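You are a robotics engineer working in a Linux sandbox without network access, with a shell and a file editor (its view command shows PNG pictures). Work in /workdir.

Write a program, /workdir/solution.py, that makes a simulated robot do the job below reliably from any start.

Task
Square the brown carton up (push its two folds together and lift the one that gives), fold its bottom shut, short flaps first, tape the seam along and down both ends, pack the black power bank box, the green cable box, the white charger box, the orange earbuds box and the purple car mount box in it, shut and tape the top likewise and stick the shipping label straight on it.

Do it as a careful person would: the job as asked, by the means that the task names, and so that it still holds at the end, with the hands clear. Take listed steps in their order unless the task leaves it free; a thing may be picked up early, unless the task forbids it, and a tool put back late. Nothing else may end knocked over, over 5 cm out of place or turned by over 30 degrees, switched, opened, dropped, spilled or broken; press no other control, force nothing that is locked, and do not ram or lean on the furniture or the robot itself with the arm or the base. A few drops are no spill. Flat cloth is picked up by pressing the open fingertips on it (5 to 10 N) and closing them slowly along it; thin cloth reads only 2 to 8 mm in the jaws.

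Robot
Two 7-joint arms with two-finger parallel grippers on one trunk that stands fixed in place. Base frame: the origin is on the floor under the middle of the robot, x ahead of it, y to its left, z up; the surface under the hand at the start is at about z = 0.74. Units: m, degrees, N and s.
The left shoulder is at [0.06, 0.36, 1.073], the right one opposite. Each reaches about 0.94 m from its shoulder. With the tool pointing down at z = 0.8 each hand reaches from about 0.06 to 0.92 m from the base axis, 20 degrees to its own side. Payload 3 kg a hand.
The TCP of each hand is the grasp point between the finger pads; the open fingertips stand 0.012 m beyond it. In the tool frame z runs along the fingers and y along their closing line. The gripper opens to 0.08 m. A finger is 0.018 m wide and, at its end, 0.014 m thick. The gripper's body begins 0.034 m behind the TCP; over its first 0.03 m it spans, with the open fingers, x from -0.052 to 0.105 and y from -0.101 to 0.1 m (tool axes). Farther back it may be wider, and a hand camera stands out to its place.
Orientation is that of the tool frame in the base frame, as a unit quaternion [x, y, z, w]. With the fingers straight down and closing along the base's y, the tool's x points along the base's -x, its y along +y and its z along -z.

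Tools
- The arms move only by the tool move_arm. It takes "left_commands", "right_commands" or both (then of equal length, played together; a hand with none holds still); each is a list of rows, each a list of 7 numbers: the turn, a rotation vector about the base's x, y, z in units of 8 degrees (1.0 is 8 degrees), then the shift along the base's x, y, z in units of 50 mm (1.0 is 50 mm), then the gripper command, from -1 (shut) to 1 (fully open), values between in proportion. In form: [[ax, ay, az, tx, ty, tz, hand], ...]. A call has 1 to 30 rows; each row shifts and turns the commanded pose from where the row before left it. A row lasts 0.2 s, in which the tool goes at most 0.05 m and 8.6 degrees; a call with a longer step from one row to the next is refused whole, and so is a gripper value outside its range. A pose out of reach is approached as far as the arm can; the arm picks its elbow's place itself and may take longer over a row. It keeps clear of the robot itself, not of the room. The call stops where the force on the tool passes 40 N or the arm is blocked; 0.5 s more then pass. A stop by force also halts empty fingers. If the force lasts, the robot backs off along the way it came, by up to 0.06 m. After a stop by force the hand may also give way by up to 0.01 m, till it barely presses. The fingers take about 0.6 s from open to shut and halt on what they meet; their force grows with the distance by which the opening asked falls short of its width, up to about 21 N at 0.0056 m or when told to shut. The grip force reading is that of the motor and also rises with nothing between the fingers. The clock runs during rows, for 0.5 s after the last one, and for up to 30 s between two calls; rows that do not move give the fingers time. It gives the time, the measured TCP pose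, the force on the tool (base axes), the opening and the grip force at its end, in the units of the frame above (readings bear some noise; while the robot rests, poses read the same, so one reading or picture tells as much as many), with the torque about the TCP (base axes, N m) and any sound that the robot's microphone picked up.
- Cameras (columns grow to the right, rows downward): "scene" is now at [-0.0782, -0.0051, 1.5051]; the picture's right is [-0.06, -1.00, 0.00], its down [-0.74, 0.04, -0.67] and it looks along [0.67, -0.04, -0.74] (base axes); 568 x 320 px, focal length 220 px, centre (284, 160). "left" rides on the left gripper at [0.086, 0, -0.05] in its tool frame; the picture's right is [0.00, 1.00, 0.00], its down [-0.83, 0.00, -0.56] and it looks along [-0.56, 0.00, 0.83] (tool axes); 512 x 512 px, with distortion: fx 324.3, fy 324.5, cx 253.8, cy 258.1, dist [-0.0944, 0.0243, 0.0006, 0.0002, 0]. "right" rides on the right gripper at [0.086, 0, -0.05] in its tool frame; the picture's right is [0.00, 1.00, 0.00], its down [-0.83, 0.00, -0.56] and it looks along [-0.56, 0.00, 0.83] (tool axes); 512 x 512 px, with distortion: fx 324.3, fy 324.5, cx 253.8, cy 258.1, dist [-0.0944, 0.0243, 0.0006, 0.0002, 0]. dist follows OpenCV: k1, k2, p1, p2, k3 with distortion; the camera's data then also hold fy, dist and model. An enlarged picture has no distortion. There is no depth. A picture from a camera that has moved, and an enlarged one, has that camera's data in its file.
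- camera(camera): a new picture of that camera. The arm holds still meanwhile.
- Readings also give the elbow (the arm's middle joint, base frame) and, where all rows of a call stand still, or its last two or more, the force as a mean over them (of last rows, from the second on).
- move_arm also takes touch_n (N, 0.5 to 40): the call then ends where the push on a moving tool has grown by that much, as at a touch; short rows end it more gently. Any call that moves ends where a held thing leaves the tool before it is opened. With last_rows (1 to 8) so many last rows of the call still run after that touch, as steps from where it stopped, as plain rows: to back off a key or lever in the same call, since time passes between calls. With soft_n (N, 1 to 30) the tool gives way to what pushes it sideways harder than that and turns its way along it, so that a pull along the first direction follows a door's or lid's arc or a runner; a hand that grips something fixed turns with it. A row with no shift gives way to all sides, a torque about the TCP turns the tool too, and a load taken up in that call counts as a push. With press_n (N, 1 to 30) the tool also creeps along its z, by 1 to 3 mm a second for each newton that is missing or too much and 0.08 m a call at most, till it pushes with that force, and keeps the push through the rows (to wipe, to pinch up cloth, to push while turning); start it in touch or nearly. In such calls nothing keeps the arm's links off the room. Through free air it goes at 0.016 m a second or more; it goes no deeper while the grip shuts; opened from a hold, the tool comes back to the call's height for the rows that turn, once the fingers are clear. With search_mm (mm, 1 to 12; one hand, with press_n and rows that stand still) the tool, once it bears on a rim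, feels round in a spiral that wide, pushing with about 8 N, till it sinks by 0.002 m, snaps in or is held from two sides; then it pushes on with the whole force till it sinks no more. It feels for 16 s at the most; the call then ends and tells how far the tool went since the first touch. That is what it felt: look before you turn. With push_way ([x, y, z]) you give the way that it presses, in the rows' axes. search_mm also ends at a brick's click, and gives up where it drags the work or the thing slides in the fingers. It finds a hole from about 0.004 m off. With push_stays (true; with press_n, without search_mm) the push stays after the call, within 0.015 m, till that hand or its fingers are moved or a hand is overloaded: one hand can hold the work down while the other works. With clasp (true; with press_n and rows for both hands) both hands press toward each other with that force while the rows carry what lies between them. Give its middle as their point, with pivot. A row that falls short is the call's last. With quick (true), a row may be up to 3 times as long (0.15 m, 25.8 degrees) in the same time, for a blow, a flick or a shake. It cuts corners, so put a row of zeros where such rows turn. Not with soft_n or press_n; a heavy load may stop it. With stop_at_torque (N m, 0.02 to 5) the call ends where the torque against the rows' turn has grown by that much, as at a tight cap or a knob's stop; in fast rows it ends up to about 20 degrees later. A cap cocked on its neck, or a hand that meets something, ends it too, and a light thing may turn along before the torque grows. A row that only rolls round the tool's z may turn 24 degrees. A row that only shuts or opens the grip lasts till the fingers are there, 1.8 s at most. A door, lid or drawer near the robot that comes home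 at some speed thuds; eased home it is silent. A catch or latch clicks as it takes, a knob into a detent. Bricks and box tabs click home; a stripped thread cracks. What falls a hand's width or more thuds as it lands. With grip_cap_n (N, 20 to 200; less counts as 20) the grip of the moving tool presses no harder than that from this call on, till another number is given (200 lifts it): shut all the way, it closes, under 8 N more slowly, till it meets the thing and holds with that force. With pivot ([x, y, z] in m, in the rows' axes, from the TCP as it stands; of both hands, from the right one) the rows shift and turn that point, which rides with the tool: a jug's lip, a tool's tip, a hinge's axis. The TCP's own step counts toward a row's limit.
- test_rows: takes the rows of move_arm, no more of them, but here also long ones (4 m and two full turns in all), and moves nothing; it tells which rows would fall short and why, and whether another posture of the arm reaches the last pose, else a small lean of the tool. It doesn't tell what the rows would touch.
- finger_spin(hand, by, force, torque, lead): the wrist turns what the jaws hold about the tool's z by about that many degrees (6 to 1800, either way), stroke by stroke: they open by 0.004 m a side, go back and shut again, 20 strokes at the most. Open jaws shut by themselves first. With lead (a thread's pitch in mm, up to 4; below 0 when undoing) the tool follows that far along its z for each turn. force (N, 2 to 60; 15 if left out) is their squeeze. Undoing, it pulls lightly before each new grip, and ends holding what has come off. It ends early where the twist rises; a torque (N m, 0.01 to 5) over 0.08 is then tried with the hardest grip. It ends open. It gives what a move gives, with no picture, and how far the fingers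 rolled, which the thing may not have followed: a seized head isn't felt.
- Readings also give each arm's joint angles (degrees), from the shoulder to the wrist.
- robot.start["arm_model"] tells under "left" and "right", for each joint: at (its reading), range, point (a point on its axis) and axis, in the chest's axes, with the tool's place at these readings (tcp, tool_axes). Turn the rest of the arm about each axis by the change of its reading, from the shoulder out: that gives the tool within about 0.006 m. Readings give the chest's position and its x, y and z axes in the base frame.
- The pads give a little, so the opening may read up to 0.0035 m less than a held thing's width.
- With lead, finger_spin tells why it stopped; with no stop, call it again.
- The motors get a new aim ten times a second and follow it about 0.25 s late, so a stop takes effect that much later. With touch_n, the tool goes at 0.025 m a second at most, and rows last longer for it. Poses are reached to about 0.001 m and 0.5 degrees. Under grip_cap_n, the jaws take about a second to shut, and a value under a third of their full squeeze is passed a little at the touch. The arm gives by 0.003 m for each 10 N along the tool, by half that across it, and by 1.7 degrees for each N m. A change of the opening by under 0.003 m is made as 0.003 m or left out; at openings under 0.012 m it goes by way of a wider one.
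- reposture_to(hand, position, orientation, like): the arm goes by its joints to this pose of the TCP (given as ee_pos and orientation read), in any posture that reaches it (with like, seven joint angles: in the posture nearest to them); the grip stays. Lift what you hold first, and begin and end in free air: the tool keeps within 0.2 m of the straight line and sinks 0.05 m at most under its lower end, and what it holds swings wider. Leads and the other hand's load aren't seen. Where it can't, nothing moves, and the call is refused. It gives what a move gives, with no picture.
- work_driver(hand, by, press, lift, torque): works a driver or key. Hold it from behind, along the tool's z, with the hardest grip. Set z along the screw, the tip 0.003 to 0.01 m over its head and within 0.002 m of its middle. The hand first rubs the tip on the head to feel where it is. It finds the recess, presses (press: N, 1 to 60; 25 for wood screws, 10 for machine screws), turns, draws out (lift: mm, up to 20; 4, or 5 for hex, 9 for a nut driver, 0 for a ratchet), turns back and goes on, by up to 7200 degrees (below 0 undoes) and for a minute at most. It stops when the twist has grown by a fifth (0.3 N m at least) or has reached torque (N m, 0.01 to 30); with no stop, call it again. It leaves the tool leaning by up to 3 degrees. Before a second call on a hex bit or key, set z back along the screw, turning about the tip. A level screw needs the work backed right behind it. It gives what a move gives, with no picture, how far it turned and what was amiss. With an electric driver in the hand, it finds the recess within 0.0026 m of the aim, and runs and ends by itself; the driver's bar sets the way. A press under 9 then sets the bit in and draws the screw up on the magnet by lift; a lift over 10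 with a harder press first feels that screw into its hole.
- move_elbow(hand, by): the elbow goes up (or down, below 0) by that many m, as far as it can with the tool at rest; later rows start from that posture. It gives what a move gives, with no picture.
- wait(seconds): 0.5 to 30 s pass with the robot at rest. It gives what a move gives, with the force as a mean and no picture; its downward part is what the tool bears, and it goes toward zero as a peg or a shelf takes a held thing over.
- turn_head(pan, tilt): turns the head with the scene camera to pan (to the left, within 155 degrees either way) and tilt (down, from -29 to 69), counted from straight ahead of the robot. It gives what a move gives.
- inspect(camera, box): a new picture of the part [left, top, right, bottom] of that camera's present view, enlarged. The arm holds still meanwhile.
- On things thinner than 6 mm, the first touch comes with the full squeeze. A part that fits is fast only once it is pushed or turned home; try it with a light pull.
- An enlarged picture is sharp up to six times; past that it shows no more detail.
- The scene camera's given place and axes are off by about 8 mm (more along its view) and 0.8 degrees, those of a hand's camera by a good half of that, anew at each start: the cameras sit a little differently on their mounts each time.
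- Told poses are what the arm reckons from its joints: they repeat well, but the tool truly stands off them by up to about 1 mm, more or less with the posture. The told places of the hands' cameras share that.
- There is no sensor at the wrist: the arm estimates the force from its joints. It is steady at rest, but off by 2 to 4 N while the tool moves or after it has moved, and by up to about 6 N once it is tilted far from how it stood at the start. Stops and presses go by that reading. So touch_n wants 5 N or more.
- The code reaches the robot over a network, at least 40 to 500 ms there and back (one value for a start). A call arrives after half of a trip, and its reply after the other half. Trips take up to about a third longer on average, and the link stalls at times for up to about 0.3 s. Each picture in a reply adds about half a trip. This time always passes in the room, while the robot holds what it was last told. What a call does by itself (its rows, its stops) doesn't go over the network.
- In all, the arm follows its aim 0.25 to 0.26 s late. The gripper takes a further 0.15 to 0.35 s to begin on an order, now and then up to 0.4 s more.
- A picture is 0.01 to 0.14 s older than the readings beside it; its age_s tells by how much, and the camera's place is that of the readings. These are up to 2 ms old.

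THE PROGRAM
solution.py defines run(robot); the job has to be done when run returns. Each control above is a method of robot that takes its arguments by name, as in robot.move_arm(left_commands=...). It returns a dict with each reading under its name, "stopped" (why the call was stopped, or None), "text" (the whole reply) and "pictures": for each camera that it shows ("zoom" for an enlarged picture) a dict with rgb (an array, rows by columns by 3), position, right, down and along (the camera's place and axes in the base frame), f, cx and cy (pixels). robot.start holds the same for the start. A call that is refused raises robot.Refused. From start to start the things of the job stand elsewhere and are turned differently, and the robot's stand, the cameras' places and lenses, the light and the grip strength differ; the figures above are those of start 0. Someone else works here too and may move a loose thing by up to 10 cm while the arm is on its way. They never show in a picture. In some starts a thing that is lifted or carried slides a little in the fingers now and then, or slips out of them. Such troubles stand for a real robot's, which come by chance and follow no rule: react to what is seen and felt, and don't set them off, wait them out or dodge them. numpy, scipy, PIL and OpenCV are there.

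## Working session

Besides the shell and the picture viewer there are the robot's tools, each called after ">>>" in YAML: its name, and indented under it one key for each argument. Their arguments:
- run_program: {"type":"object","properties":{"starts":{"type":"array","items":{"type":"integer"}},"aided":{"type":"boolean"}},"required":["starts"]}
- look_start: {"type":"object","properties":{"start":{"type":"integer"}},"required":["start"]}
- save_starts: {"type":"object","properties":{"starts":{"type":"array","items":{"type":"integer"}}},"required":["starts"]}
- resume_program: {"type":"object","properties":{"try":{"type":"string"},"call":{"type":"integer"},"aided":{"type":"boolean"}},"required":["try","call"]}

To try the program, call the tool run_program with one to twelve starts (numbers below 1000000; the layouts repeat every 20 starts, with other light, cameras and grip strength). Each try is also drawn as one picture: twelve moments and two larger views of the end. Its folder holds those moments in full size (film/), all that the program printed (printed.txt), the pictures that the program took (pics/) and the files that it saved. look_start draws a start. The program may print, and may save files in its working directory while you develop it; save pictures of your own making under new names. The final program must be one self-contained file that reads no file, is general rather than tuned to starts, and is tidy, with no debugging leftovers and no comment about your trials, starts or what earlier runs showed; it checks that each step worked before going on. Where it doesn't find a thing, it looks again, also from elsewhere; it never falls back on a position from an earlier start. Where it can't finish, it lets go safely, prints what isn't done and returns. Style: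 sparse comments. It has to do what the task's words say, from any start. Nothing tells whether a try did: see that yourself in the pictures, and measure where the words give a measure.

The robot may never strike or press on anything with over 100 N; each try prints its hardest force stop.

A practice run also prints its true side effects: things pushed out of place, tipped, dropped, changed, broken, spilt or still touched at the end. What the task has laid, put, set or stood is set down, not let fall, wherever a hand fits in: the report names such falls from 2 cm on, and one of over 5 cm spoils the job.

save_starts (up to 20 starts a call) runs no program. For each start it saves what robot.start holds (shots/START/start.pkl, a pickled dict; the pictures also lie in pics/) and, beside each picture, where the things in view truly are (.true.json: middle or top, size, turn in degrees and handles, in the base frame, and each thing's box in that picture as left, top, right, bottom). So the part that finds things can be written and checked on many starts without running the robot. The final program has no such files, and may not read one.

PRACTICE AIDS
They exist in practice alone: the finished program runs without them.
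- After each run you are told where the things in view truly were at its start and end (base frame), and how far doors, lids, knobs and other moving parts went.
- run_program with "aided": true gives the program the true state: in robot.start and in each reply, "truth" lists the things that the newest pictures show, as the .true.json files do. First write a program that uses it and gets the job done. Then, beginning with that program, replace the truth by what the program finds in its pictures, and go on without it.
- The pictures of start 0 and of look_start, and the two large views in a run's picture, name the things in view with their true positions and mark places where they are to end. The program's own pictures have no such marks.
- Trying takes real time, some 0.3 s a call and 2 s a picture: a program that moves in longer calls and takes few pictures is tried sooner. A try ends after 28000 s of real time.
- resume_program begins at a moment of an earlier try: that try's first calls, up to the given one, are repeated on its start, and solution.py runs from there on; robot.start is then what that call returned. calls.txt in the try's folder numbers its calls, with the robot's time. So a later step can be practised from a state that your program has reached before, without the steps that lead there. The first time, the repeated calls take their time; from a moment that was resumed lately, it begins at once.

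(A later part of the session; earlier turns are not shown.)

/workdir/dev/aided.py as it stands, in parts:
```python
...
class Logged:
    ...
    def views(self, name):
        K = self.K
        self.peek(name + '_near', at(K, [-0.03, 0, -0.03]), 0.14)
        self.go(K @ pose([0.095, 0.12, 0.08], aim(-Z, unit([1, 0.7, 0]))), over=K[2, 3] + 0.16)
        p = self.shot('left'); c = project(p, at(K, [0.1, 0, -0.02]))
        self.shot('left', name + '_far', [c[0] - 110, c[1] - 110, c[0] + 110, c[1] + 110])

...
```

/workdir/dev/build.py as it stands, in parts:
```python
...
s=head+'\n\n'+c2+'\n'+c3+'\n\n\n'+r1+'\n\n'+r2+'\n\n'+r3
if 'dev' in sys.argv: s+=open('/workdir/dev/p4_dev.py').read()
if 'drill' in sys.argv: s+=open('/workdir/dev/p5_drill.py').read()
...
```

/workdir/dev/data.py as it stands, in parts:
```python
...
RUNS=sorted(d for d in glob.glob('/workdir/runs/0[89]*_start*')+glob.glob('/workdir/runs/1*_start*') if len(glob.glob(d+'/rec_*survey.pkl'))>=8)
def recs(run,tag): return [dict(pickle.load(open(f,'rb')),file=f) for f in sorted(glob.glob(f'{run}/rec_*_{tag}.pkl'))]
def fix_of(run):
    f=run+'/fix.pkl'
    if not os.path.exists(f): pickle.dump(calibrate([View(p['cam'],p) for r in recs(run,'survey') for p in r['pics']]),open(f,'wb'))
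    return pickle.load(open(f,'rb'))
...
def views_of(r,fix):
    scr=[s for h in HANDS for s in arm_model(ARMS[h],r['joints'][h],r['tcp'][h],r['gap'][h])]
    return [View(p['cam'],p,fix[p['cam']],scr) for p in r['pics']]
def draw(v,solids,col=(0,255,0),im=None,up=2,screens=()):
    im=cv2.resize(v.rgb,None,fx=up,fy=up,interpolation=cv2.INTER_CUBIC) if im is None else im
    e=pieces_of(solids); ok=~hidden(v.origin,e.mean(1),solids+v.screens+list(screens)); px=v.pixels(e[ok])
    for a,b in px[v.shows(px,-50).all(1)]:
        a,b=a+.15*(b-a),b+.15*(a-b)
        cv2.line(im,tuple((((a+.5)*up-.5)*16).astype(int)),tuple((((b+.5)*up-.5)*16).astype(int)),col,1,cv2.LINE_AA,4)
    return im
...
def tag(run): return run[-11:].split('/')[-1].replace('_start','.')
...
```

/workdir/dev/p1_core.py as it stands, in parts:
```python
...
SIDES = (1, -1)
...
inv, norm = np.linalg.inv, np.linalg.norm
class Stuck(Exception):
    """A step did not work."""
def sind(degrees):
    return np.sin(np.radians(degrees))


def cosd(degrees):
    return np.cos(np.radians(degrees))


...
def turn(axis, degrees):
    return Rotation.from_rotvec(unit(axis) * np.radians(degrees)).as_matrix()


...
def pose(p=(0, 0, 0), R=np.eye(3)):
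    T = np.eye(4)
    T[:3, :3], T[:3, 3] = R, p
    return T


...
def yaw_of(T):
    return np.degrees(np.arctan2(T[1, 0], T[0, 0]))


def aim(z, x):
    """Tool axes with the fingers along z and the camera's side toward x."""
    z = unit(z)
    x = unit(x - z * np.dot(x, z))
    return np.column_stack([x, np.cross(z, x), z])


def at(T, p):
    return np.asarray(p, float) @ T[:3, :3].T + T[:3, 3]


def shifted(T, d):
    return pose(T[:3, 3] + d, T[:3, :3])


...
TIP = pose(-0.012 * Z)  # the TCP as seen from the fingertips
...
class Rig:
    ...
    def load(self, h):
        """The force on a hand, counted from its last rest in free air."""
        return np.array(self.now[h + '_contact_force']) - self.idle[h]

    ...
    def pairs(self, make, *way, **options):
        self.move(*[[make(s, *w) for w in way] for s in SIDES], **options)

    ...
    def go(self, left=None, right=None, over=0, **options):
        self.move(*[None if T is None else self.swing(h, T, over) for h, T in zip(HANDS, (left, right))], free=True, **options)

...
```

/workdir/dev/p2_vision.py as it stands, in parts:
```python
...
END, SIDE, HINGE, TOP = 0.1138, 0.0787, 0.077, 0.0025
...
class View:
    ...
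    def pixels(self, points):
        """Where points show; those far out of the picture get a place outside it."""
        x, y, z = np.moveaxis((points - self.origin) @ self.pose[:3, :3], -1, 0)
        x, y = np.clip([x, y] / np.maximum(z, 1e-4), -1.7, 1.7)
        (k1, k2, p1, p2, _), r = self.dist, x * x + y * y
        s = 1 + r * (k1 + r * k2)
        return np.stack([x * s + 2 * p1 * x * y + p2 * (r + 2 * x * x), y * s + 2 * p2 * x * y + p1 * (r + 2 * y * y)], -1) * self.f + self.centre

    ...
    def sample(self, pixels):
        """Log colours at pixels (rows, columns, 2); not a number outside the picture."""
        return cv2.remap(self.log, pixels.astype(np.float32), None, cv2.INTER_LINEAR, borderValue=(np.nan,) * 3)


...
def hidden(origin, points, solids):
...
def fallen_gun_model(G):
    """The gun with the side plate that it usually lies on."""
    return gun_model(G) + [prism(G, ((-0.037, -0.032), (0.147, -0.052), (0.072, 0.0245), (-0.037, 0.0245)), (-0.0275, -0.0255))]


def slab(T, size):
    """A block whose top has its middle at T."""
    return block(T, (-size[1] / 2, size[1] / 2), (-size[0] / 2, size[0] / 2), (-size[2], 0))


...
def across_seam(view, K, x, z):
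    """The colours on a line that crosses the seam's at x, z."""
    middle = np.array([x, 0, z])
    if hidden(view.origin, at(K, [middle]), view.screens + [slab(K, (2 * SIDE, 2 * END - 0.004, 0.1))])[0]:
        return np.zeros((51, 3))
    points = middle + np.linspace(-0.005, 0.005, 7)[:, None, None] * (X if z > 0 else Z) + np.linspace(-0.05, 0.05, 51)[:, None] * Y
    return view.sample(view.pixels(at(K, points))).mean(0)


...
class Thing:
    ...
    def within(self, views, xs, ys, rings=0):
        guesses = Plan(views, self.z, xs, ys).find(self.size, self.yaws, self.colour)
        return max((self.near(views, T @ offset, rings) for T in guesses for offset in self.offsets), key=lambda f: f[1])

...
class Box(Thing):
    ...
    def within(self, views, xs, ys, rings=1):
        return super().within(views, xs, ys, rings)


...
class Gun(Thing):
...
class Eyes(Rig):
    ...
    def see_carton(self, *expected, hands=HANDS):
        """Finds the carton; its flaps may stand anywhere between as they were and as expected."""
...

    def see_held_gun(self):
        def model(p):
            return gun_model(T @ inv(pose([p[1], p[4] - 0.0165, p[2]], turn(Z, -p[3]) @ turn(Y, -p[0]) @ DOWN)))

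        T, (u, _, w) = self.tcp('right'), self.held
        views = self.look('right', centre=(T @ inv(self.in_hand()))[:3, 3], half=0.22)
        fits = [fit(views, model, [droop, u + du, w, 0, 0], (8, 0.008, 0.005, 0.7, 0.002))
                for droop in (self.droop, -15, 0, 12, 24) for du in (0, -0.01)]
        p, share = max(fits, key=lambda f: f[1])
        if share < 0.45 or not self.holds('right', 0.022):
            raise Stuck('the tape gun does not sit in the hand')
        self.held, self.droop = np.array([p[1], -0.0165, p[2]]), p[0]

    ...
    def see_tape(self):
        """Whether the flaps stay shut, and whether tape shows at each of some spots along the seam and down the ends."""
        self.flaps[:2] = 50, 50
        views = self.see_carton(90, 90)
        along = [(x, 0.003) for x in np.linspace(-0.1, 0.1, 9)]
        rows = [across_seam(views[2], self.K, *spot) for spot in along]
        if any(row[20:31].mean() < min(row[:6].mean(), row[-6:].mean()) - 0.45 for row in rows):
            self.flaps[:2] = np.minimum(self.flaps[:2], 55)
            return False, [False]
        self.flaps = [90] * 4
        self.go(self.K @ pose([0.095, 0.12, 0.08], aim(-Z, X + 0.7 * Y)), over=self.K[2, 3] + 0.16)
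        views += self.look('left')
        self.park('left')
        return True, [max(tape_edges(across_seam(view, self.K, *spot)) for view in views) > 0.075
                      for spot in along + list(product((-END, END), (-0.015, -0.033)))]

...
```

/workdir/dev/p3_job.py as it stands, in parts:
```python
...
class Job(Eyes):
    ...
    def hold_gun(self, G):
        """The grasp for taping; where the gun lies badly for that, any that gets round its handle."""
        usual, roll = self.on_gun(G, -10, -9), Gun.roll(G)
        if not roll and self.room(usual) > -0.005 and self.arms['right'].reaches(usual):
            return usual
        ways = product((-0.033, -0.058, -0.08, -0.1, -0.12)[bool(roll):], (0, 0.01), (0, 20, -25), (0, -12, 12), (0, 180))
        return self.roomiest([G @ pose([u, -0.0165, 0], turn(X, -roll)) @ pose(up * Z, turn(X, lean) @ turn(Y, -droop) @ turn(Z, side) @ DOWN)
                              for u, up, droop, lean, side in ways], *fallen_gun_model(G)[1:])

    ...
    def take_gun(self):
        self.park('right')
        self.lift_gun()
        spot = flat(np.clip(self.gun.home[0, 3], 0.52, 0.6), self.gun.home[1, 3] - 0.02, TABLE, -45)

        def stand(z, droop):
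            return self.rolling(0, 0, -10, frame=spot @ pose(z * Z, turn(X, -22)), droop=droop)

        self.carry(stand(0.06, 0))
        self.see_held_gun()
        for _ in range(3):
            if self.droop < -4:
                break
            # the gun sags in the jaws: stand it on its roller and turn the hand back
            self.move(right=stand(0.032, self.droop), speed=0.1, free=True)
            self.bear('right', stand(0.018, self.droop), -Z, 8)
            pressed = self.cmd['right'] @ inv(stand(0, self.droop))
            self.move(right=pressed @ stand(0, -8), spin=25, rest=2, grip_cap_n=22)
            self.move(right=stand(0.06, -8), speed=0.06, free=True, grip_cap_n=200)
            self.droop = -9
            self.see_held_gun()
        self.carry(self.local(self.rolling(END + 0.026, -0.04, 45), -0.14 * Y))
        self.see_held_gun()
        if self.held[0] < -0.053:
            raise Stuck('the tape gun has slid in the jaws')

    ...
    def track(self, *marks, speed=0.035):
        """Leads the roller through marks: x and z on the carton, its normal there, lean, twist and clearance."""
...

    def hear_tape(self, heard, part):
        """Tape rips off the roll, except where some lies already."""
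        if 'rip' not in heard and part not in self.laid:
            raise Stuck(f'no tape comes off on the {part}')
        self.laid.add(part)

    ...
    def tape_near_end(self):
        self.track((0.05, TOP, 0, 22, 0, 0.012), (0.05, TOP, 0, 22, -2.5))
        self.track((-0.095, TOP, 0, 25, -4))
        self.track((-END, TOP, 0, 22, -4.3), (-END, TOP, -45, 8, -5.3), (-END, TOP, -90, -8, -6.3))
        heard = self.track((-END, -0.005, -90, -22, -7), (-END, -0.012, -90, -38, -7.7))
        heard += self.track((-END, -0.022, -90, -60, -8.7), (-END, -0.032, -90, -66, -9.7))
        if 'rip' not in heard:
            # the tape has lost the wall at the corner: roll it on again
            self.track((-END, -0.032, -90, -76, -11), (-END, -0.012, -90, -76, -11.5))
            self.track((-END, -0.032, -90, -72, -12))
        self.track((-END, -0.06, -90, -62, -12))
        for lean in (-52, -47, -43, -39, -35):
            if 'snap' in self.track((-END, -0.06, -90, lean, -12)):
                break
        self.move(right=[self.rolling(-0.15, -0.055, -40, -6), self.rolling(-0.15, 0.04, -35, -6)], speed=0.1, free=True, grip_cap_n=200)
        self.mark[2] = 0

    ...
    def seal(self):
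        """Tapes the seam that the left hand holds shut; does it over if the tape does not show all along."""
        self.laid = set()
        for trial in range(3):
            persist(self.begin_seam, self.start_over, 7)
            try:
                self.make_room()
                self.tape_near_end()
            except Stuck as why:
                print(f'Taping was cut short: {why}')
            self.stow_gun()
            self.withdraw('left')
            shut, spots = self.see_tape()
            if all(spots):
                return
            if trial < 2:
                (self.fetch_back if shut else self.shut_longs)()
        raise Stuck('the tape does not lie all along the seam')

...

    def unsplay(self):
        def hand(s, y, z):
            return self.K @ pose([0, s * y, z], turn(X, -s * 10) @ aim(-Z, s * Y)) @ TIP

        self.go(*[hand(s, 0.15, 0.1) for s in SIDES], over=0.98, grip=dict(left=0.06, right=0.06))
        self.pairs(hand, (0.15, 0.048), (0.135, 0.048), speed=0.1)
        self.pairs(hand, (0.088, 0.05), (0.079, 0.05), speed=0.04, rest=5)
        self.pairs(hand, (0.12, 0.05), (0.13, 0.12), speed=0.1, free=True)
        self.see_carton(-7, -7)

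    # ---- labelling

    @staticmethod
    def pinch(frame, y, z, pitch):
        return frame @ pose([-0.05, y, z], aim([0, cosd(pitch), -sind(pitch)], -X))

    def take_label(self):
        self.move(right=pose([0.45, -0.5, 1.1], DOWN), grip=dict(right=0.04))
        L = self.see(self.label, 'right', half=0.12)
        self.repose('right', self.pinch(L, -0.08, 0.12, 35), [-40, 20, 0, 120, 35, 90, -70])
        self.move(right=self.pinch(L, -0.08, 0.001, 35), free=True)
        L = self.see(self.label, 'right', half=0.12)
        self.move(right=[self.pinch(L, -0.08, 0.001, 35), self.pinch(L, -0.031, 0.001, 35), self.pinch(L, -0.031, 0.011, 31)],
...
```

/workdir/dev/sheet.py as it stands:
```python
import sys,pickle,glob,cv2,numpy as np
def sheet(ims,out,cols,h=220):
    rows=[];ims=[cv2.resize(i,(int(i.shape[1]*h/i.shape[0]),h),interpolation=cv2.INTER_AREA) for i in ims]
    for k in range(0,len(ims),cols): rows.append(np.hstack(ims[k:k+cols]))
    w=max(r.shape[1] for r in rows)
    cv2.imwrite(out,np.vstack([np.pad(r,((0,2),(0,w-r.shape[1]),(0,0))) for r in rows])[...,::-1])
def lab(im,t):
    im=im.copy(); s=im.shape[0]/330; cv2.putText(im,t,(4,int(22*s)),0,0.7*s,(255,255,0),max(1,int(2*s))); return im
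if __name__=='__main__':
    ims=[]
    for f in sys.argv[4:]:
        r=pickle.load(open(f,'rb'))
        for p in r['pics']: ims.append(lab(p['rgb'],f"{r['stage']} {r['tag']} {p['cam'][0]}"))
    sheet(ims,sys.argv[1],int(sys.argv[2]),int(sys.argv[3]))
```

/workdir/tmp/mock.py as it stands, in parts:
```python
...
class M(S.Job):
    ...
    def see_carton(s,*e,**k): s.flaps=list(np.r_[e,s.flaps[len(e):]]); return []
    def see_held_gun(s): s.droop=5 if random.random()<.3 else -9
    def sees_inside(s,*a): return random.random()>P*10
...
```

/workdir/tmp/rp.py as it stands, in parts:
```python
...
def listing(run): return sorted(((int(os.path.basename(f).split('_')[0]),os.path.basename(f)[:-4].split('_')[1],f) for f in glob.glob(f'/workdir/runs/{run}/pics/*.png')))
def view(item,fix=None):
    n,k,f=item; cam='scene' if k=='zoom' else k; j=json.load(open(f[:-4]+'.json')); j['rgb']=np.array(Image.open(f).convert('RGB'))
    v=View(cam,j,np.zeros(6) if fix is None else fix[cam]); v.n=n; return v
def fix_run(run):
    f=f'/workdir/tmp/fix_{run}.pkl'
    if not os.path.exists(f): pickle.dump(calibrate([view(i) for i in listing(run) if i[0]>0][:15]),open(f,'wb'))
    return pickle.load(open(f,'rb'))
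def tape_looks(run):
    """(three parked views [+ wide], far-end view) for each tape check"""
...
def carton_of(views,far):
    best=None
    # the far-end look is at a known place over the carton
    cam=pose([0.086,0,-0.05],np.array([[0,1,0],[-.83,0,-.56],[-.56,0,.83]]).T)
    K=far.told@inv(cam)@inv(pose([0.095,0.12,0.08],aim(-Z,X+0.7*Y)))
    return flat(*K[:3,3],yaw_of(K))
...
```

```bash
cd /workdir/tmp; cat > ft3.py <<'E'
from rp import *
def rowf(view,K,x,z,half):
    middle=np.array([x,0,z])
    if hidden(view.origin, at(K, [middle]), view.screens + [slab(K, (2 * SIDE, 2 * END - 0.004, 0.1))])[0]: return np.zeros((51,3))
    points = middle + np.linspace(-half, half, 7)[:, None, None] * (X if z > 0 else Z) + np.linspace(-0.05, 0.05, 51)[:, None] * Y
    return view.sample(view.pixels(at(K, points))).mean(0)
xs=np.linspace(-0.105,0.105,22)
f=lambda r:r[20:31].mean()-min(r[:6].mean(),r[-6:].mean())
for run in sys.argv[1:]:
    for vs,far in tape_looks(run):
        K=carton_of(vs,far)
        print(run[-3:],' '.join(f'{f(rowf(vs[2],K,x,.003,.004))*100:3.0f}' for x in xs))
print('open ones')
for fn in sorted(glob.glob('/workdir/runs/09[234]_*/rec_*_see_carton.pkl')):
    r=pickle.load(open(fn,'rb'))
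    if r['flaps'][:2]==[50,50] or r['stage'] in ('step_back',):
        vs=views_of(r)
        if len(vs)==3 and (r['stage']=='step_back'): print(fn[14:40],r['stage'],np.round(r['flaps']),' '.join(f'{f(rowf(vs[2],r["guess"],x,.003,.004))*100:3.0f}' for x in xs))
E
python3 ft3.py 093_start120 094_start143 094_start149 094_start147 094_start148 095_start160 095_start163; grep -l "tape False" ../runs/*/log.txt
```

```text
120  54   7   3  -1  -4  -7  -9 -11 -12 -15 -17 -17 -19 -20 -21 -22 -23 -23 -23 -22 -24 -47
120  40  12   9   5   3  -2  -7  -9 -11 -13 -15 -16 -18 -19 -21 -22 -23 -22 -22 -25 -26 -45
143  24   6   1  -4  -8 -10 -11 -13 -15 -17 -18 -19 -21 -22 -22 -23 -24 -24 -24 -23 -25 -49
149  16   9   4  -1  -4  -5  -8 -10 -12 -15 -16 -18 -19 -21 -23 -23 -24 -25 -25 -25 -27 -47
147  60  25  21  15  11   6   4   1  -3  -5  -8  -9 -13 -15 -17 -20 -20 -19 -20 -21 -22 -45
148  54   8   4  -0  -3  -5  -7  -9 -11 -14 -15 -16 -17 -20 -22 -22 -23 -24 -23 -23 -25 -45
160  81   9   5  -1  -4  -6  -8 -10 -13 -14 -15 -17 -19 -21 -22 -22 -23 -23 -22 -23 -24 -40
160  51   9   6   1  -0  -4  -9 -11 -12 -14 -16 -17 -20 -22 -23 -24 -24 -24 -24 -25 -26 -22
163  22   2  -3  -8 -12 -14 -15 -15 -17 -19 -20 -20 -21 -23 -23 -24 -24 -23 -24 -23 -24 -41
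163  61  34  32  29  26  21  15  10   6   3  -2  -6  -9 -13 -16 -15 -18 -21 -12  -5 -17 -33
open onesTraceback (most recent call last):
  File "/workdir/tmp/ft3.py", line 17, in <module>
    vs=views_of(r)
TypeError: views_of() missing 1 required positional argument: 'fix'
```

```bash
cd /workdir; cat runs/095_start153/printed.txt; head -5 runs/095_start153/calls.txt; grep -n -i "snap\|rip" runs/095_start153/calls.txt | head; cat runs/095_start163/printed.txt; cat runs/095_start152/printed.txt; cat tmp/ps.py
```

```text
Trying again: stopped in row 5 (right hand): the held thing left the tool; the commanded pose is now the measured one
The carton is packed, taped and labelled.
1 3.4 s move_arm
2 3.4 s camera
3 3.5 s camera
4 3.6 s inspect
5 3.7 s inspect
Trying again: no tape comes off on the flaps
Trying again: no tape comes off on the flaps
The tape gun is not back in its place.
Trying again: the hand does not get round the tape gun
The carton is packed, taped and labelled.
Packing was cut short: stopped in row 4 (left hand): the held thing left the tool; the commanded pose is now the measured one
Trying again: the hand does not get round the white charger box
Trying again: a long flap stays up
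Trying again: a long flap stays up
Stopped: a long flap stays up. Not done: folding its top shut, taping its top, sticking the label on.
import sys,glob,os; sys.path.insert(0,'/workdir/dev')
from sheet import sheet,lab
import numpy as np
from PIL import Image
ims=[]
for a in sys.argv[4:]:
    run,lo,hi,*c=a.split(':'); c=c[0] if c else 'lrzs'
    for f in sorted(glob.glob(f'/workdir/runs/{run}/pics/*.png'),key=lambda f:int(os.path.basename(f).split('_')[0])):
        n,k=os.path.basename(f)[:-4].split('_')
        if int(lo)<=int(n)<=int(hi) and k[0] in c: ims.append(lab(np.array(Image.open(f).convert('RGB')),f'{run[-3:]} {n}'))
print(len(ims)); sheet(ims,sys.argv[1],int(sys.argv[2]),int(sys.argv[3]))
```

```bash
cd /workdir/tmp; python3 ps.py a.png 8 200 095_start163:290:490:r; python3 ps.py b.png 6 220 095_start163:290:490:z
```

```text
34
42
```

View /workdir/tmp/a.png

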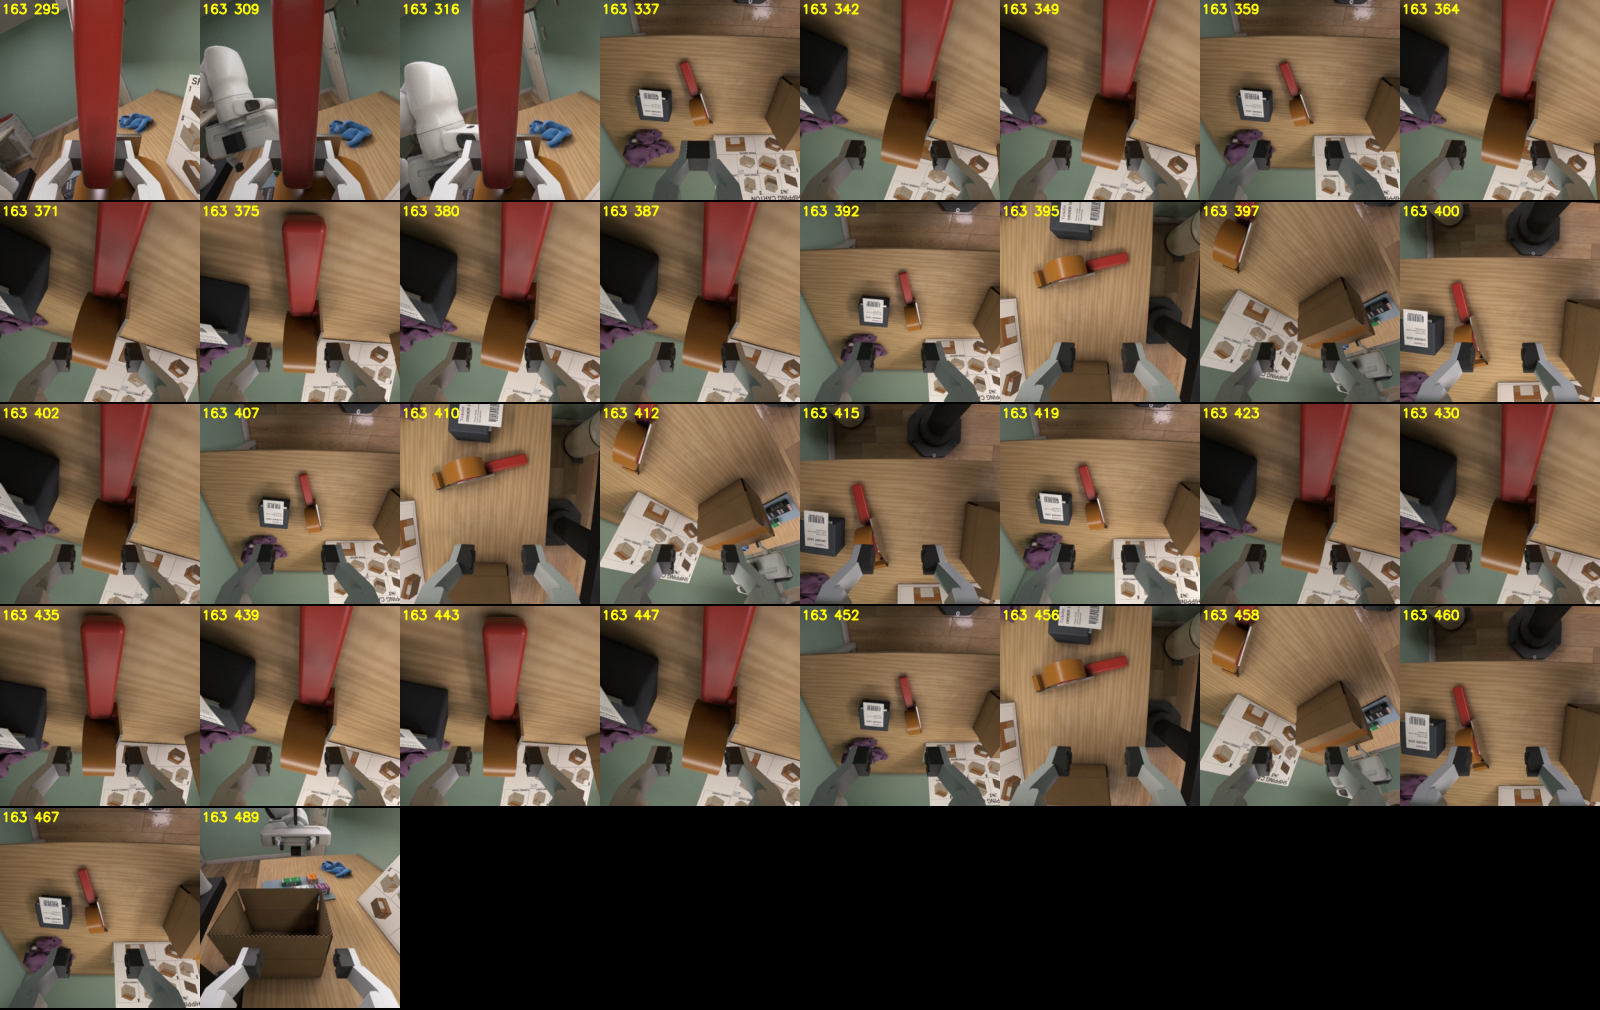

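```bash
cd /workdir/tmp; cat > g163.py <<'E'
from rp import *
run='095_start163'; L=listing(run); fix=fix_run(run)
cam=pose([0.086,0,-0.05],np.array([[0,1,0],[-.83,0,-.56],[-.56,0,.83]]).T)
g=Gun()
vs=[view(i,fix) for i in L if 392<=i[0]<=400]
G,s=g.within(vs,(0.3,0.85),(-0.7,0.1))
def tell(G): return f'{G[:3,3].round(3)} yaw {yaw_of(G):.0f} roll {np.degrees(np.arctan2(G[2,1],G[2,2])):.0f} pitch {np.degrees(np.arcsin(G[2,0])):.0f}'
print(tell(G),s)
ims=[]
for i in L:
    if i[1]=='right' and (337<=i[0]<=450 or 675<=i[0]<=725):
        v=view(i,fix); T=v.told@inv(cam); D=inv(G)@shifted(T,-0.078*Z)
        print(i[0],T[:3,3].round(3),'in gun',D[:3,3].round(3),'z axis',D[:3,2].round(2), 'x',D[:3,0].round(2))
for v in vs+[view(i,fix) for i in L if i[0] in(342,343,375)]:
    ims.append(draw(v,fallen_gun_model(G)))
sheet(ims,'a.png',4,400)
E
python3 g163.py; sed -n 335,392p ../runs/095_start163/calls.txt | tr '\n' ';'; cat ../dev/data.py
```

```text
[ 0.61  -0.402  0.785] yaw 14 roll 89 pitch 7 0.4788629369779293
337 [ 0.421 -0.38   1.131] in gun [-0.145  0.29  -0.06 ] z axis [-0.12 -0.99 -0.02] x [-0.96  0.12 -0.23]
342 [ 0.554 -0.405  0.85 ] in gun [-0.057 -0.005 -0.011] z axis [ 0.37 -0.92  0.14] x [-0.92 -0.35  0.14]
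349 [ 0.555 -0.406  0.85 ] in gun [-0.056 -0.006 -0.01 ] z axis [ 0.37 -0.92  0.14] x [-0.93 -0.35  0.14]
359 [ 0.42  -0.38   1.132] in gun [-0.145  0.29  -0.06 ] z axis [-0.12 -0.99 -0.02] x [-0.96  0.12 -0.23]
364 [ 0.556 -0.408  0.85 ] in gun [-0.055 -0.006 -0.007] z axis [ 0.38 -0.92  0.13] x [-0.92 -0.36  0.15]
371 [ 0.558 -0.407  0.85 ] in gun [-0.053 -0.007 -0.007] z axis [ 0.37 -0.92  0.15] x [-0.92 -0.35  0.15]
375 [ 0.519 -0.427  0.843] in gun [-0.097 -0.008  0.003] z axis [ 0.35 -0.93  0.  ] x [-0.93 -0.35  0.01]
380 [ 0.559 -0.416  0.851] in gun [-0.054 -0.006  0.001] z axis [ 0.35 -0.92  0.17] x [-0.94 -0.34  0.07]
387 [ 0.557 -0.417  0.848] in gun [-0.057 -0.008  0.002] z axis [ 0.36 -0.91  0.17] x [-0.93 -0.35  0.08]
392 [ 0.381 -0.45   1.151] in gun [-0.197  0.315 -0.   ] z axis [-0.12 -0.99 -0.03] x [-0.96  0.12 -0.23]
395 [ 0.551 -0.301  1.082] in gun [-0.007  0.224 -0.107] z axis [-0.2  -0.9   0.39] x [-0.16  0.42  0.89]
397 [ 0.5   -0.301  1.08 ] in gun [-0.055  0.229 -0.119] z axis [ 0.1  -0.98 -0.16] x [-0.85 -0.17  0.49]
400 [ 0.521 -0.3    1.08 ] in gun [-0.036  0.226 -0.115] z axis [-0.51 -0.85 -0.13] x [-0.82  0.53 -0.2 ]
402 [ 0.556 -0.415  0.851] in gun [-0.057 -0.006 -0.   ] z axis [ 0.34 -0.92  0.2 ] x [-0.94 -0.33  0.07]
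407 [ 0.381 -0.451  1.15 ] in gun [-0.198  0.314  0.   ] z axis [-0.12 -0.99 -0.02] x [-0.96  0.12 -0.23]
410 [ 0.551 -0.299  1.081] in gun [-0.007  0.223 -0.109] z axis [-0.21 -0.9   0.39] x [-0.16  0.42  0.89]
412 [ 0.501 -0.301  1.081] in gun [-0.055  0.229 -0.118] z axis [ 0.11 -0.98 -0.16] x [-0.85 -0.18  0.49]
415 [ 0.521 -0.299  1.081] in gun [-0.035  0.226 -0.116] z axis [-0.51 -0.85 -0.12] x [-0.82  0.53 -0.2 ]
419 [ 0.421 -0.38   1.132] in gun [-0.145  0.29  -0.06 ] z axis [-0.12 -0.99 -0.02] x [-0.96  0.12 -0.23]
423 [ 0.556 -0.417  0.85 ] in gun [-0.057 -0.006  0.001] z axis [ 0.35 -0.92  0.17] x [-0.93 -0.34  0.07]
430 [ 0.559 -0.417  0.848] in gun [-0.055 -0.008  0.002] z axis [ 0.35 -0.92  0.18] x [-0.93 -0.34  0.08]
435 [ 0.52  -0.428  0.844] in gun [-0.096 -0.008  0.003] z axis [ 0.35 -0.93 -0.02] x [-0.93 -0.35  0.01]
439 [ 0.556 -0.417  0.848] in gun [-0.058 -0.008  0.001] z axis [ 0.37 -0.92  0.16] x [-0.93 -0.36  0.08]
443 [ 0.52  -0.428  0.843] in gun [-0.096 -0.009  0.004] z axis [ 0.36 -0.93 -0.02] x [-0.93 -0.36  0.01]
447 [ 0.557 -0.417  0.85 ] in gun [-0.056 -0.006  0.002] z axis [ 0.36 -0.92  0.17] x [-0.93 -0.35  0.08]
675 [ 0.544 -0.26   0.944] in gun [-0.02   0.088 -0.152] z axis [ 0.23 -0.65 -0.72] x [-0.35 -0.74  0.56]
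682 [ 0.556 -0.417  0.852] in gun [-0.058 -0.004  0.001] z axis [ 0.34 -0.92  0.19] x [-0.94 -0.33  0.07]
689 [ 0.558 -0.417  0.849] in gun [-0.055 -0.008  0.002] z axis [ 0.36 -0.92  0.16] x [-0.93 -0.35  0.09]
693 [ 0.519 -0.43   0.843] in gun [-0.097 -0.009  0.005] z axis [ 0.36 -0.93 -0.01] x [-0.93 -0.36 -0.02]
697 [ 0.559 -0.421  0.849] in gun [-0.056 -0.007  0.006] z axis [ 0.35 -0.92  0.19] x [-0.94 -0.34  0.05]
702 [ 0.559 -0.422  0.772] in gun [-0.065 -0.084  0.005] z axis [ 0.35 -0.92  0.2 ] x [-0.94 -0.34  0.06]
706 [ 0.559 -0.421  0.849] in gun [-0.056 -0.008  0.007] z axis [ 0.35 -0.92  0.18] x [-0.93 -0.35  0.04]
711 [ 0.559 -0.425  0.772] in gun [-0.066 -0.083  0.008] z axis [ 0.33 -0.92  0.21] x [-0.94 -0.34 -0.01]
716 [ 0.559 -0.425  0.85 ] in gun [-0.057 -0.007  0.011] z axis [ 0.33 -0.92  0.2 ] x [-0.94 -0.34 -0.01]
724 [ 0.421 -0.381  1.131] in gun [-0.145  0.289 -0.059] z axis [-0.12 -0.99 -0.02] x [-0.96  0.12 -0.24]
335 643.2 s inspect;336 643.7 s inspect;337 652.3 s move_arm;338 652.4 s camera;339 652.6 s inspect;340 653.0 s inspect;341 658.5 s move_arm;342 660.8 s move_arm;343 662.0 s move_arm;344 666.6 s move_arm;345 666.7 s camera;346 666.9 s inspect;347 667.3 s inspect;348 672.6 s move_arm;349 676.6 s move_arm;350 676.8 s camera;351 676.9 s inspect;352 682.2 s move_arm;353 682.4 s camera;354 686.1 s move_arm;355 686.2 s camera;356 689.9 s move_arm;357 690.0 s camera;358 702.5 s move_arm;359 702.6 s camera;360 702.8 s inspect;361 703.2 s inspect;362 709.5 s move_arm;363 713.6 s move_arm;364 713.7 s camera;365 713.9 s inspect;366 719.2 s move_arm;367 719.3 s camera;368 723.0 s move_arm;369 723.2 s camera;370 726.9 s move_arm;371 727.0 s camera;372 736.1 s move_arm;373 738.1 s move_arm;374 740.6 s reposture_to;375 740.7 s camera;376 740.9 s inspect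;377 741.3 s inspect;378 750.0 s move_arm;379 750.1 s camera;380 750.3 s inspect;381 750.7 s inspect;382 756.5 s move_arm;383 757.5 s move_arm;384 758.7 s move_arm;385 763.5 s move_arm;386 763.6 s camera;387 763.8 s inspect;388 764.2 s inspect;389 773.0 s move_arm;390 773.1 s camera;391 773.3 s inspect;392 773.7 s inspect;import sys,pickle,glob,os,time; sys.path.insert(0,'/workdir/dev')
from p2_vision import *
from sheet import sheet,lab
np.set_printoptions(precision=4,suppress=True,linewidth=200)
RUNS=sorted(d for d in glob.glob('/workdir/runs/0[89]*_start*')+glob.glob('/workdir/runs/1*_start*') if len(glob.glob(d+'/rec_*survey.pkl'))>=8)
def recs(run,tag): return [dict(pickle.load(open(f,'rb')),file=f) for f in sorted(glob.glob(f'{run}/rec_*_{tag}.pkl'))]
def fix_of(run):
    f=run+'/fix.pkl'
    if not os.path.exists(f): pickle.dump(calibrate([View(p['cam'],p) for r in recs(run,'survey') for p in r['pics']]),open(f,'wb'))
    return pickle.load(open(f,'rb'))
_s0=pickle.load(open('/workdir/shots/0/start.pkl','rb'))
ARMS={h:Arm(_s0['arm_model'][h],pose(_s0['chest position'],np.array(_s0['chest axes']).T)) for h in HANDS}
def views_of(r,fix):
    scr=[s for h in HANDS for s in arm_model(ARMS[h],r['joints'][h],r['tcp'][h],r['gap'][h])]
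    return [View(p['cam'],p,fix[p['cam']],scr) for p in r['pics']]
def draw(v,solids,col=(0,255,0),im=None,up=2,screens=()):
    im=cv2.resize(v.rgb,None,fx=up,fy=up,interpolation=cv2.INTER_CUBIC) if im is None else im
    e=pieces_of(solids); ok=~hidden(v.origin,e.mean(1),solids+v.screens+list(screens)); px=v.pixels(e[ok])
    for a,b in px[v.shows(px,-50).all(1)]:
        a,b=a+.15*(b-a),b+.15*(a-b)
        cv2.line(im,tuple((((a+.5)*up-.5)*16).astype(int)),tuple((((b+.5)*up-.5)*16).astype(int)),col,1,cv2.LINE_AA,4)
    return im
def err(A,B):
    D=inv(B)@A; return np.r_[D[:2,3]*1000,yaw_of(D)].round(1)
def show(log): return np.clip(np.exp(np.nan_to_num(log))-12,0,255).astype(np.uint8)
def survey_of(run):
    fix=fix_of(run); R=recs(run,'survey'); t={}
    for r in R: t.update(r['truth'])
    return [v for r in R for v in views_of(r,fix)],t
def tag(run): return run[-11:].split('/')[-1].replace('_start','.')
def true_carton(r):
    seen,old=r['truth'],r['guess']; z=old[2,3]; flaps=[np.nan]*4; K=None; shear=np.nan
    if 'brown carton inside' in seen:
        t=seen['brown carton inside']; K=flat(*t['top'][:2],z,(t['yaw']+90)%180-90)
    elif 'brown carton' in seen:
        t=seen['brown carton']; F=flat(*t['centre'][:2],z,(t['yaw']+90)%180-90); K=F@pose([0,-0.076*np.sign((inv(old)@F)[1,3]),0])
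    if K is None: return None,flaps
    for n,f in seen.items():
        if n.endswith('flap'):
            c=at(inv(K),f.get('centre',f.get('top')))
            if ('bottom' in n)==(z>0.88): flaps[(0 if c[1]>0 else 1) if 'back' in n or 'front' in n else (2 if c[0]<0 else 3)]=f['now']
    return K,flaps
```

```bash
cd /workdir; for r in runs/093_* runs/092_*; do awk '/===== unsplay/{f=1; print prev} /carton \[/{prev=$0; if(f){print "      ->" $0; f=0}}' $r/log.txt | cut -c1-110; done; grep -A7 "===== unsplay" runs/093_start120/log.txt | cut -c1-260
```

```text
   carton [0.57,0.02] -12.2 flaps [-34,-34,66,65] looks 3 err [3,0] -0.2 true [-34,-34,66,64] 
      ->   carton [0.569,0.02] -12.1 flaps [-8,-9,66,65] looks 3 err [1,1] -0.1 true [-8,-9,66,64] 
   carton [0.506,-0.024] -10.9 flaps [-34,-34,75,60] looks 3 err [3,1] 0.1 true [-34,-34,75,60] 
      ->   carton [0.506,-0.021] -11.0 flaps [-7,-10,75,60] looks 3 err [2,0] -0.0 true [-6,-10,75,60] 
   carton [0.442,-0.01] -12.0 flaps [-35,-34,69,64] looks 3 err [2,-1] 0.0 true [-34,-34,69,63] 
      ->   carton [0.44,-0.01] -11.9 flaps [-8,-9,69,64] looks 3 err [1,0] 0.1 true [-8,-9,69,63] 
   carton [0.437,-0.016] -10.6 flaps [-36,-35,66,66] looks 3 err [0,1] 0.4 true [-34,-34,66,65] 
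      ->   carton [0.436,-0.016] -10.6 flaps [-9,-8,67,65] looks 3 err [-1,0] 0.4 true [-8,-8,66,65] 
   carton [0.581,0.018] -11.4 flaps [-35,-34,73,59] looks 3 err [3,0] -0.4 true [-34,-33,72,59] 
      ->   carton [0.58,0.019] -11.7 flaps [-9,-10,72,59] looks 3 err [2,-1] 0.3 true [-9,-10,72,59] 
   carton [0.49,-0.01] -11.2 flaps [-35,-34,69,64] looks 3 err [3,0] -0.2 true [-35,-34,69,64] 
      ->   carton [0.489,-0.01] -11.4 flaps [-8,-9,69,64] looks 3 err [2,0] -0.4 true [-8,-9,69,64] 
   carton [0.437,-0.0] -12.2 flaps [-36,-35,70,64] looks 3 err [2,0] -0.2 true [-35,-35,70,63] 
      ->   carton [0.435,0.0] -12.3 flaps [-8,-9,70,63] looks 3 err [0,0] -0.3 true [-8,-9,70,63] 
   carton [0.394,-0.02] -12.3 flaps [-35,-34,68,64] looks 3 err [3,0] -0.3 true [-35,-34,68,64] 
      ->   carton [0.392,-0.019] -12.2 flaps [-7,-8,68,64] looks 3 err [0,0] -0.2 true [-7,-8,68,64] 
   carton [0.48,0.068] -11.2 flaps [-35,-34,63,65] looks 3 err [2,0] -0.2 true [-35,-34,64,65] 
      ->   carton [0.479,0.069] -11.0 flaps [-10,-9,63,65] looks 3 err [1,1] -0.0 true [-9,-9,64,65] 
   carton [0.389,-0.013] -11.0 flaps [-35,-35,66,65] looks 3 err [0,1] -0.0 true [-35,-35,66,65] 
      ->   carton [0.389,-0.013] -11.0 flaps [-8,-8,66,65] looks 3 err [0,1] 0.0 true [-8,-9,66,65] 
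   carton [0.571,-0.027] -11.4 flaps [-34,-34,69,62] looks 3 err [4,0] -0.4 true [-34,-34,68,62] 
      ->   carton [0.57,-0.026] -11.3 flaps [-9,-10,68,62] looks 3 err [3,-1] -0.3 true [-9,-10,68,62] 
   carton [0.459,-0.03] -11.7 flaps [-34,-34,75,59] looks 3 err [2,-2] 0.3 true [-35,-35,75,60] 
      ->   carton [0.458,-0.029] -11.6 flaps [-6,-9,74,60] looks 3 err [2,-2] -0.6 true [-6,-10,75,60] 
   carton [0.527,0.02] -12.0 flaps [-35,-35,65,66] looks 3 err [3,-1] 0.0 true [-34,-35,65,65] 
      ->   carton [0.527,0.02] -11.7 flaps [-9,-9,65,65] looks 3 err [2,0] 0.3 true [-9,-9,65,65] 
   carton [0.493,-0.079] -13.0 flaps [-34,-34,68,64] looks 3 err [1,1] 0.0 true [-34,-34,68,64] 
      ->   carton [0.493,-0.079] -13.2 flaps [-9,-9,68,64] looks 3 err [1,1] -0.2 true [-9,-10,68,64] 
   carton [0.575,0.018] -12.7 flaps [-35,-34,71,63] looks 3 err [4,0] 0.3 true [-35,-34,70,63] 
      ->   carton [0.574,0.02] -12.9 flaps [-13,-11,69,63] looks 3 err [3,0] 0.1 true [-13,-11,70,None] 
   carton [0.574,0.02] -12.9 flaps [-13,-11,69,63] looks 3 err [3,0] 0.1 true [-13,-11,70,None] 
      ->   carton [0.575,0.02] -12.9 flaps [-10,-9,70,63] looks 3 err [2,0] 0.1 true [-10,-10,70,63] 
   carton [0.534,-0.011] -11.2 flaps [-34,-34,64,65] looks 3 err [4,1] -0.2 true [-34,-34,64,65] 
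      ->   carton [0.534,-0.01] -11.1 flaps [-10,-10,64,65] looks 3 err [2,0] -0.1 true [-10,-10,64,65] 
   carton [0.441,-0.025] -12.6 flaps [-34,-35,67,64] looks 3 err [4,0] -0.6 true [-34,-34,67,64] 
      ->   carton [0.44,-0.025] -12.5 flaps [-8,-9,67,64] looks 3 err [2,0] 0.5 true [-8,-9,67,64] 
   carton [0.548,-0.0] -9.8 flaps [-34,-34,69,60] looks 3 err [2,1] 0.2 true [-34,-34,72,60] 
      ->   carton [0.548,0.001] -9.6 flaps [-8,-10,71,60] looks 3 err [2,1] 0.4 true [-8,-10,72,60] 
   carton [0.538,0.072] -10.7 flaps [-34,-35,66,64] looks 3 err [4,0] 0.3 true [-34,-34,66,64] 
      ->   carton [0.538,0.073] -10.6 flaps [-9,-10,66,64] looks 3 err [3,1] 0.4 true [-9,-10,66,64] 
   carton [0.385,-0.021] -10.8 flaps [-35,-36,64,65] looks 3 err [0,0] 0.2 true [-34,-35,66,65] 
      ->   carton [0.384,-0.021] -10.6 flaps [-9,-9,66,65] looks 3 err [-1,-1] 0.4 true [-9,-9,66,65] 
   carton [0.559,-0.019] -12.1 flaps [-35,-34,64,66] looks 3 err [1,0] -0.1 true [-35,-34,63,65] 
      ->   carton [0.559,-0.019] -11.9 flaps [-10,-10,64,65] looks 3 err [0,1] 0.1 true [-10,-10,63,65] 
===== unsplay  #326 23:31:02
#327 t597 unsplay:1488 | l [0.535,0.125,0.954] e[1,0,0] 0d F[0.4,0.2,2.1] g60.2 q[-11,6,36,132,9,41,-83] | r [0.477,-0.173,0.955] e[0,0,0] 0d F[-0.9,1.0,1.5] g60.2 q[-4,-8,28,147,21,36,-73] 
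#328 t598 unsplay:1489 | l [0.532,0.111,0.903] e[0,1,0] 0d F[0.9,1.6,-1.1] g60.2 | r [0.48,-0.158,0.902] e[0,1,0] 0d F[0.9,-1.1,0.1] g60.2 
#329 t602 unsplay:1490 | l [0.523,0.06,0.905] e[1,4,0] 0d F[2.1,10.7,-0.2] g60.2 | r [0.49,-0.107,0.904] e[0,-3,-1] 1d F[-1.6,-12.9,1.9] g60.2 
#330 t604 unsplay:1491 | l [0.531,0.106,0.975] e[0,1,0] 0d F[0.5,-0.8,-1.5] g60.2 q[-13,5,40,130,10,44,-82] | r [0.481,-0.154,0.974] e[0,0,0] 0d F[0.0,-1.8,0.0] g60.2 q[-3,-8,28,144,19,39,-69] 
   carton [0.506,-0.021] -11.0 flaps [-7,-10,75,60] looks 3 err [2,0] -0.0 true [-6,-10,75,60] 
===== fold_longs  #333 23:31:25
#334 t608 fold_longs:1096 | l [0.539,0.145,0.975] e[1,0,0] 0d F[-0.4,-1.3,0.1] g80.0 q[-13,4,37,130,-3,47,-74] | r [0.552,-0.227,0.976] e[0,0,0] 0d F[-0.5,1.8,-0.1] g0.0 q[-8,-1,21,136,17,41,-79] 
```

```bash
cd /workdir && python3 - <<'E'
import re
def sub(f,a,b,n=1):
    s=open(f).read(); assert s.count(a)==n,(f,a,s.count(a)); open(f,'w').write(s.replace(a,b))
p2,p3,p4,mock='dev/p2_vision.py','dev/p3_job.py','dev/p4_dev.py','tmp/mock.py'
sub(p2,"def see_held_gun(self):","def see_held_gun(self, sideways=0.005):")
sub(p2,"(8, 0.008, 0.005, 0.7, 0.002))","(8, 0.008, sideways, 0.7, 0.002))")
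sub(p4,"def see_held_gun(self):\n        super().see_held_gun()","def see_held_gun(self, *a):\n        super().see_held_gun(*a)")
sub(mock,"def see_held_gun(s):","def see_held_gun(s,*a):")
sub(p2,"np.linspace(-0.005, 0.005, 7)[:, None, None]","np.linspace(-0.004, 0.004, 7)[:, None, None]")
sub(p2,"""        along = [(x, 0.003) for x in np.linspace(-0.1, 0.1, 9)]
        rows = [across_seam(views[2], self.K, *spot) for spot in along]
""","""        along = [(x, 0.003) for x in np.linspace(-0.105, 0.105, 22)]
        rows = [across_seam(views[2], self.K, *spot) for spot in along[2:-2]]
""")
sub(p2,"""                      for spot in along + list(product((-END, END), (-0.015, -0.033)))]""",
"""                      for spot in [*along, *product((-END, END), (-0.015, -0.033)), (-END, -0.047)]]""")
sub(p3,"""            if all(spots):
                return
""","""            if all(spots[:-1] if trial and shut else spots):
                return
""")
sub(p3,"""    def hear_tape(self, heard, part):""","""    def land(self, *mark):
        \"\"\"Sets the roller firmly on the flaps; the gun may sit deeper in the jaws than it looks.\"\"\"
        self.track(mark)
        for _ in range(3):
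            if self.load('right')[2] < 5:
                self.held[0] += 0.0015
                self.track(mark)

    def hear_tape(self, heard, part):""")
sub(p3,"""        self.see_held_gun()
        twist = self.twist()
        self.track((END - 0.007, TOP, 0, 25, twist, 0.012), (END - 0.007, TOP, 0, 25, twist, -0.002))
""","""        self.see_held_gun(0.001)
        twist = self.twist()
        self.track((END - 0.007, TOP, 0, 25, twist, 0.012))
        self.land(END - 0.007, TOP, 0, 25, twist, -0.002)
""")
sub(p3,"""        self.track((0.05, TOP, 0, 22, 0, 0.012), (0.05, TOP, 0, 22, -2.5))
""","""        self.track((0.05, TOP, 0, 22, 0, 0.012))
        self.land(0.05, TOP, 0, 22, -2.5)
""")
sub(p3,"(-0.033, -0.058, -0.08, -0.1, -0.12)","(-0.033, -0.068, -0.085, -0.1, -0.12)")
s=open(p3).read(); i=s.index("    def unsplay(self):"); j=s.index("    # ---- labelling")
s=s[:i]+'''    def unsplay(self):
        def hand(s, y, z, tilt=10):
            return self.K @ pose([0, s * y, z], turn(X, -s * tilt) @ aim(-Z, s * Y)) @ TIP

        def under(s, t, out=0, up=0):
            """The fingers' sides on a flap's edge, a share t of the way up."""
            a = np.interp(t, [0, 1], [8 - self.flaps[s < 0], 25])
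            return hand(s, HINGE + 0.0755 * sind(a) + out, 0.0755 * cosd(a) + up, max(10, a - 28)) @ pose([0.009, 0, 0.014])

        # fetching a box from under a flap may have bent it far out
        splayed, self.flaps[:2] = self.flaps[:2], (-95, -95)
        self.see_carton(*splayed)
        self.go(*[under(s, 0, 0.02, 0.06) for s in SIDES], over=0.98, grip=dict(left=0.06, right=0.06))
        self.pairs(under, (0, 0.02), (0,), speed=0.1)
        self.pairs(under, (0.33,), (0.67,), (1,), speed=0.05)
        self.pairs(hand, (0.088, 0.05), (0.079, 0.05), speed=0.04, rest=5)
        self.pairs(hand, (0.12, 0.05), (0.13, 0.12), speed=0.1, free=True)
        self.see_carton(-7, -7)
        if min(self.flaps[:2]) < -22:
            raise Stuck('a long flap stays splayed')

'''+s[j:]
open(p3,'w').write(s)
E
cat > tmp/fl.py <<'E'
from rp import *
class E(Eyes):
    def __init__(s): pass
    def look(s,*h,**k):
        if h: return list(s.vs)
        return []
def test(vs,K,flaps):
    e=E(); e.vs=vs; e.K=K; e.flaps=[-95,-95,*flaps[2:]]; t=time.time()
    e.see_carton(*flaps[:2]); return np.round(e.flaps), (e.K-K)[:2,3].round(3), round(time.time()-t,1)
for run in RUNS:
    if '093_' in run:
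        fix=fix_of(run); R=[r for r in recs(run,'see_carton') if r['stage']=='fold_shorts' and r['guess'][2,3]<.88]
        for r in R: print(tag(run),test(views_of(r,fix),r['guess'],[-34,-34,64,64]))
E
cd tmp; python3 fl.py; python3 ps.py a.png 6 260 095_start152:400:470
```

```text
21
```

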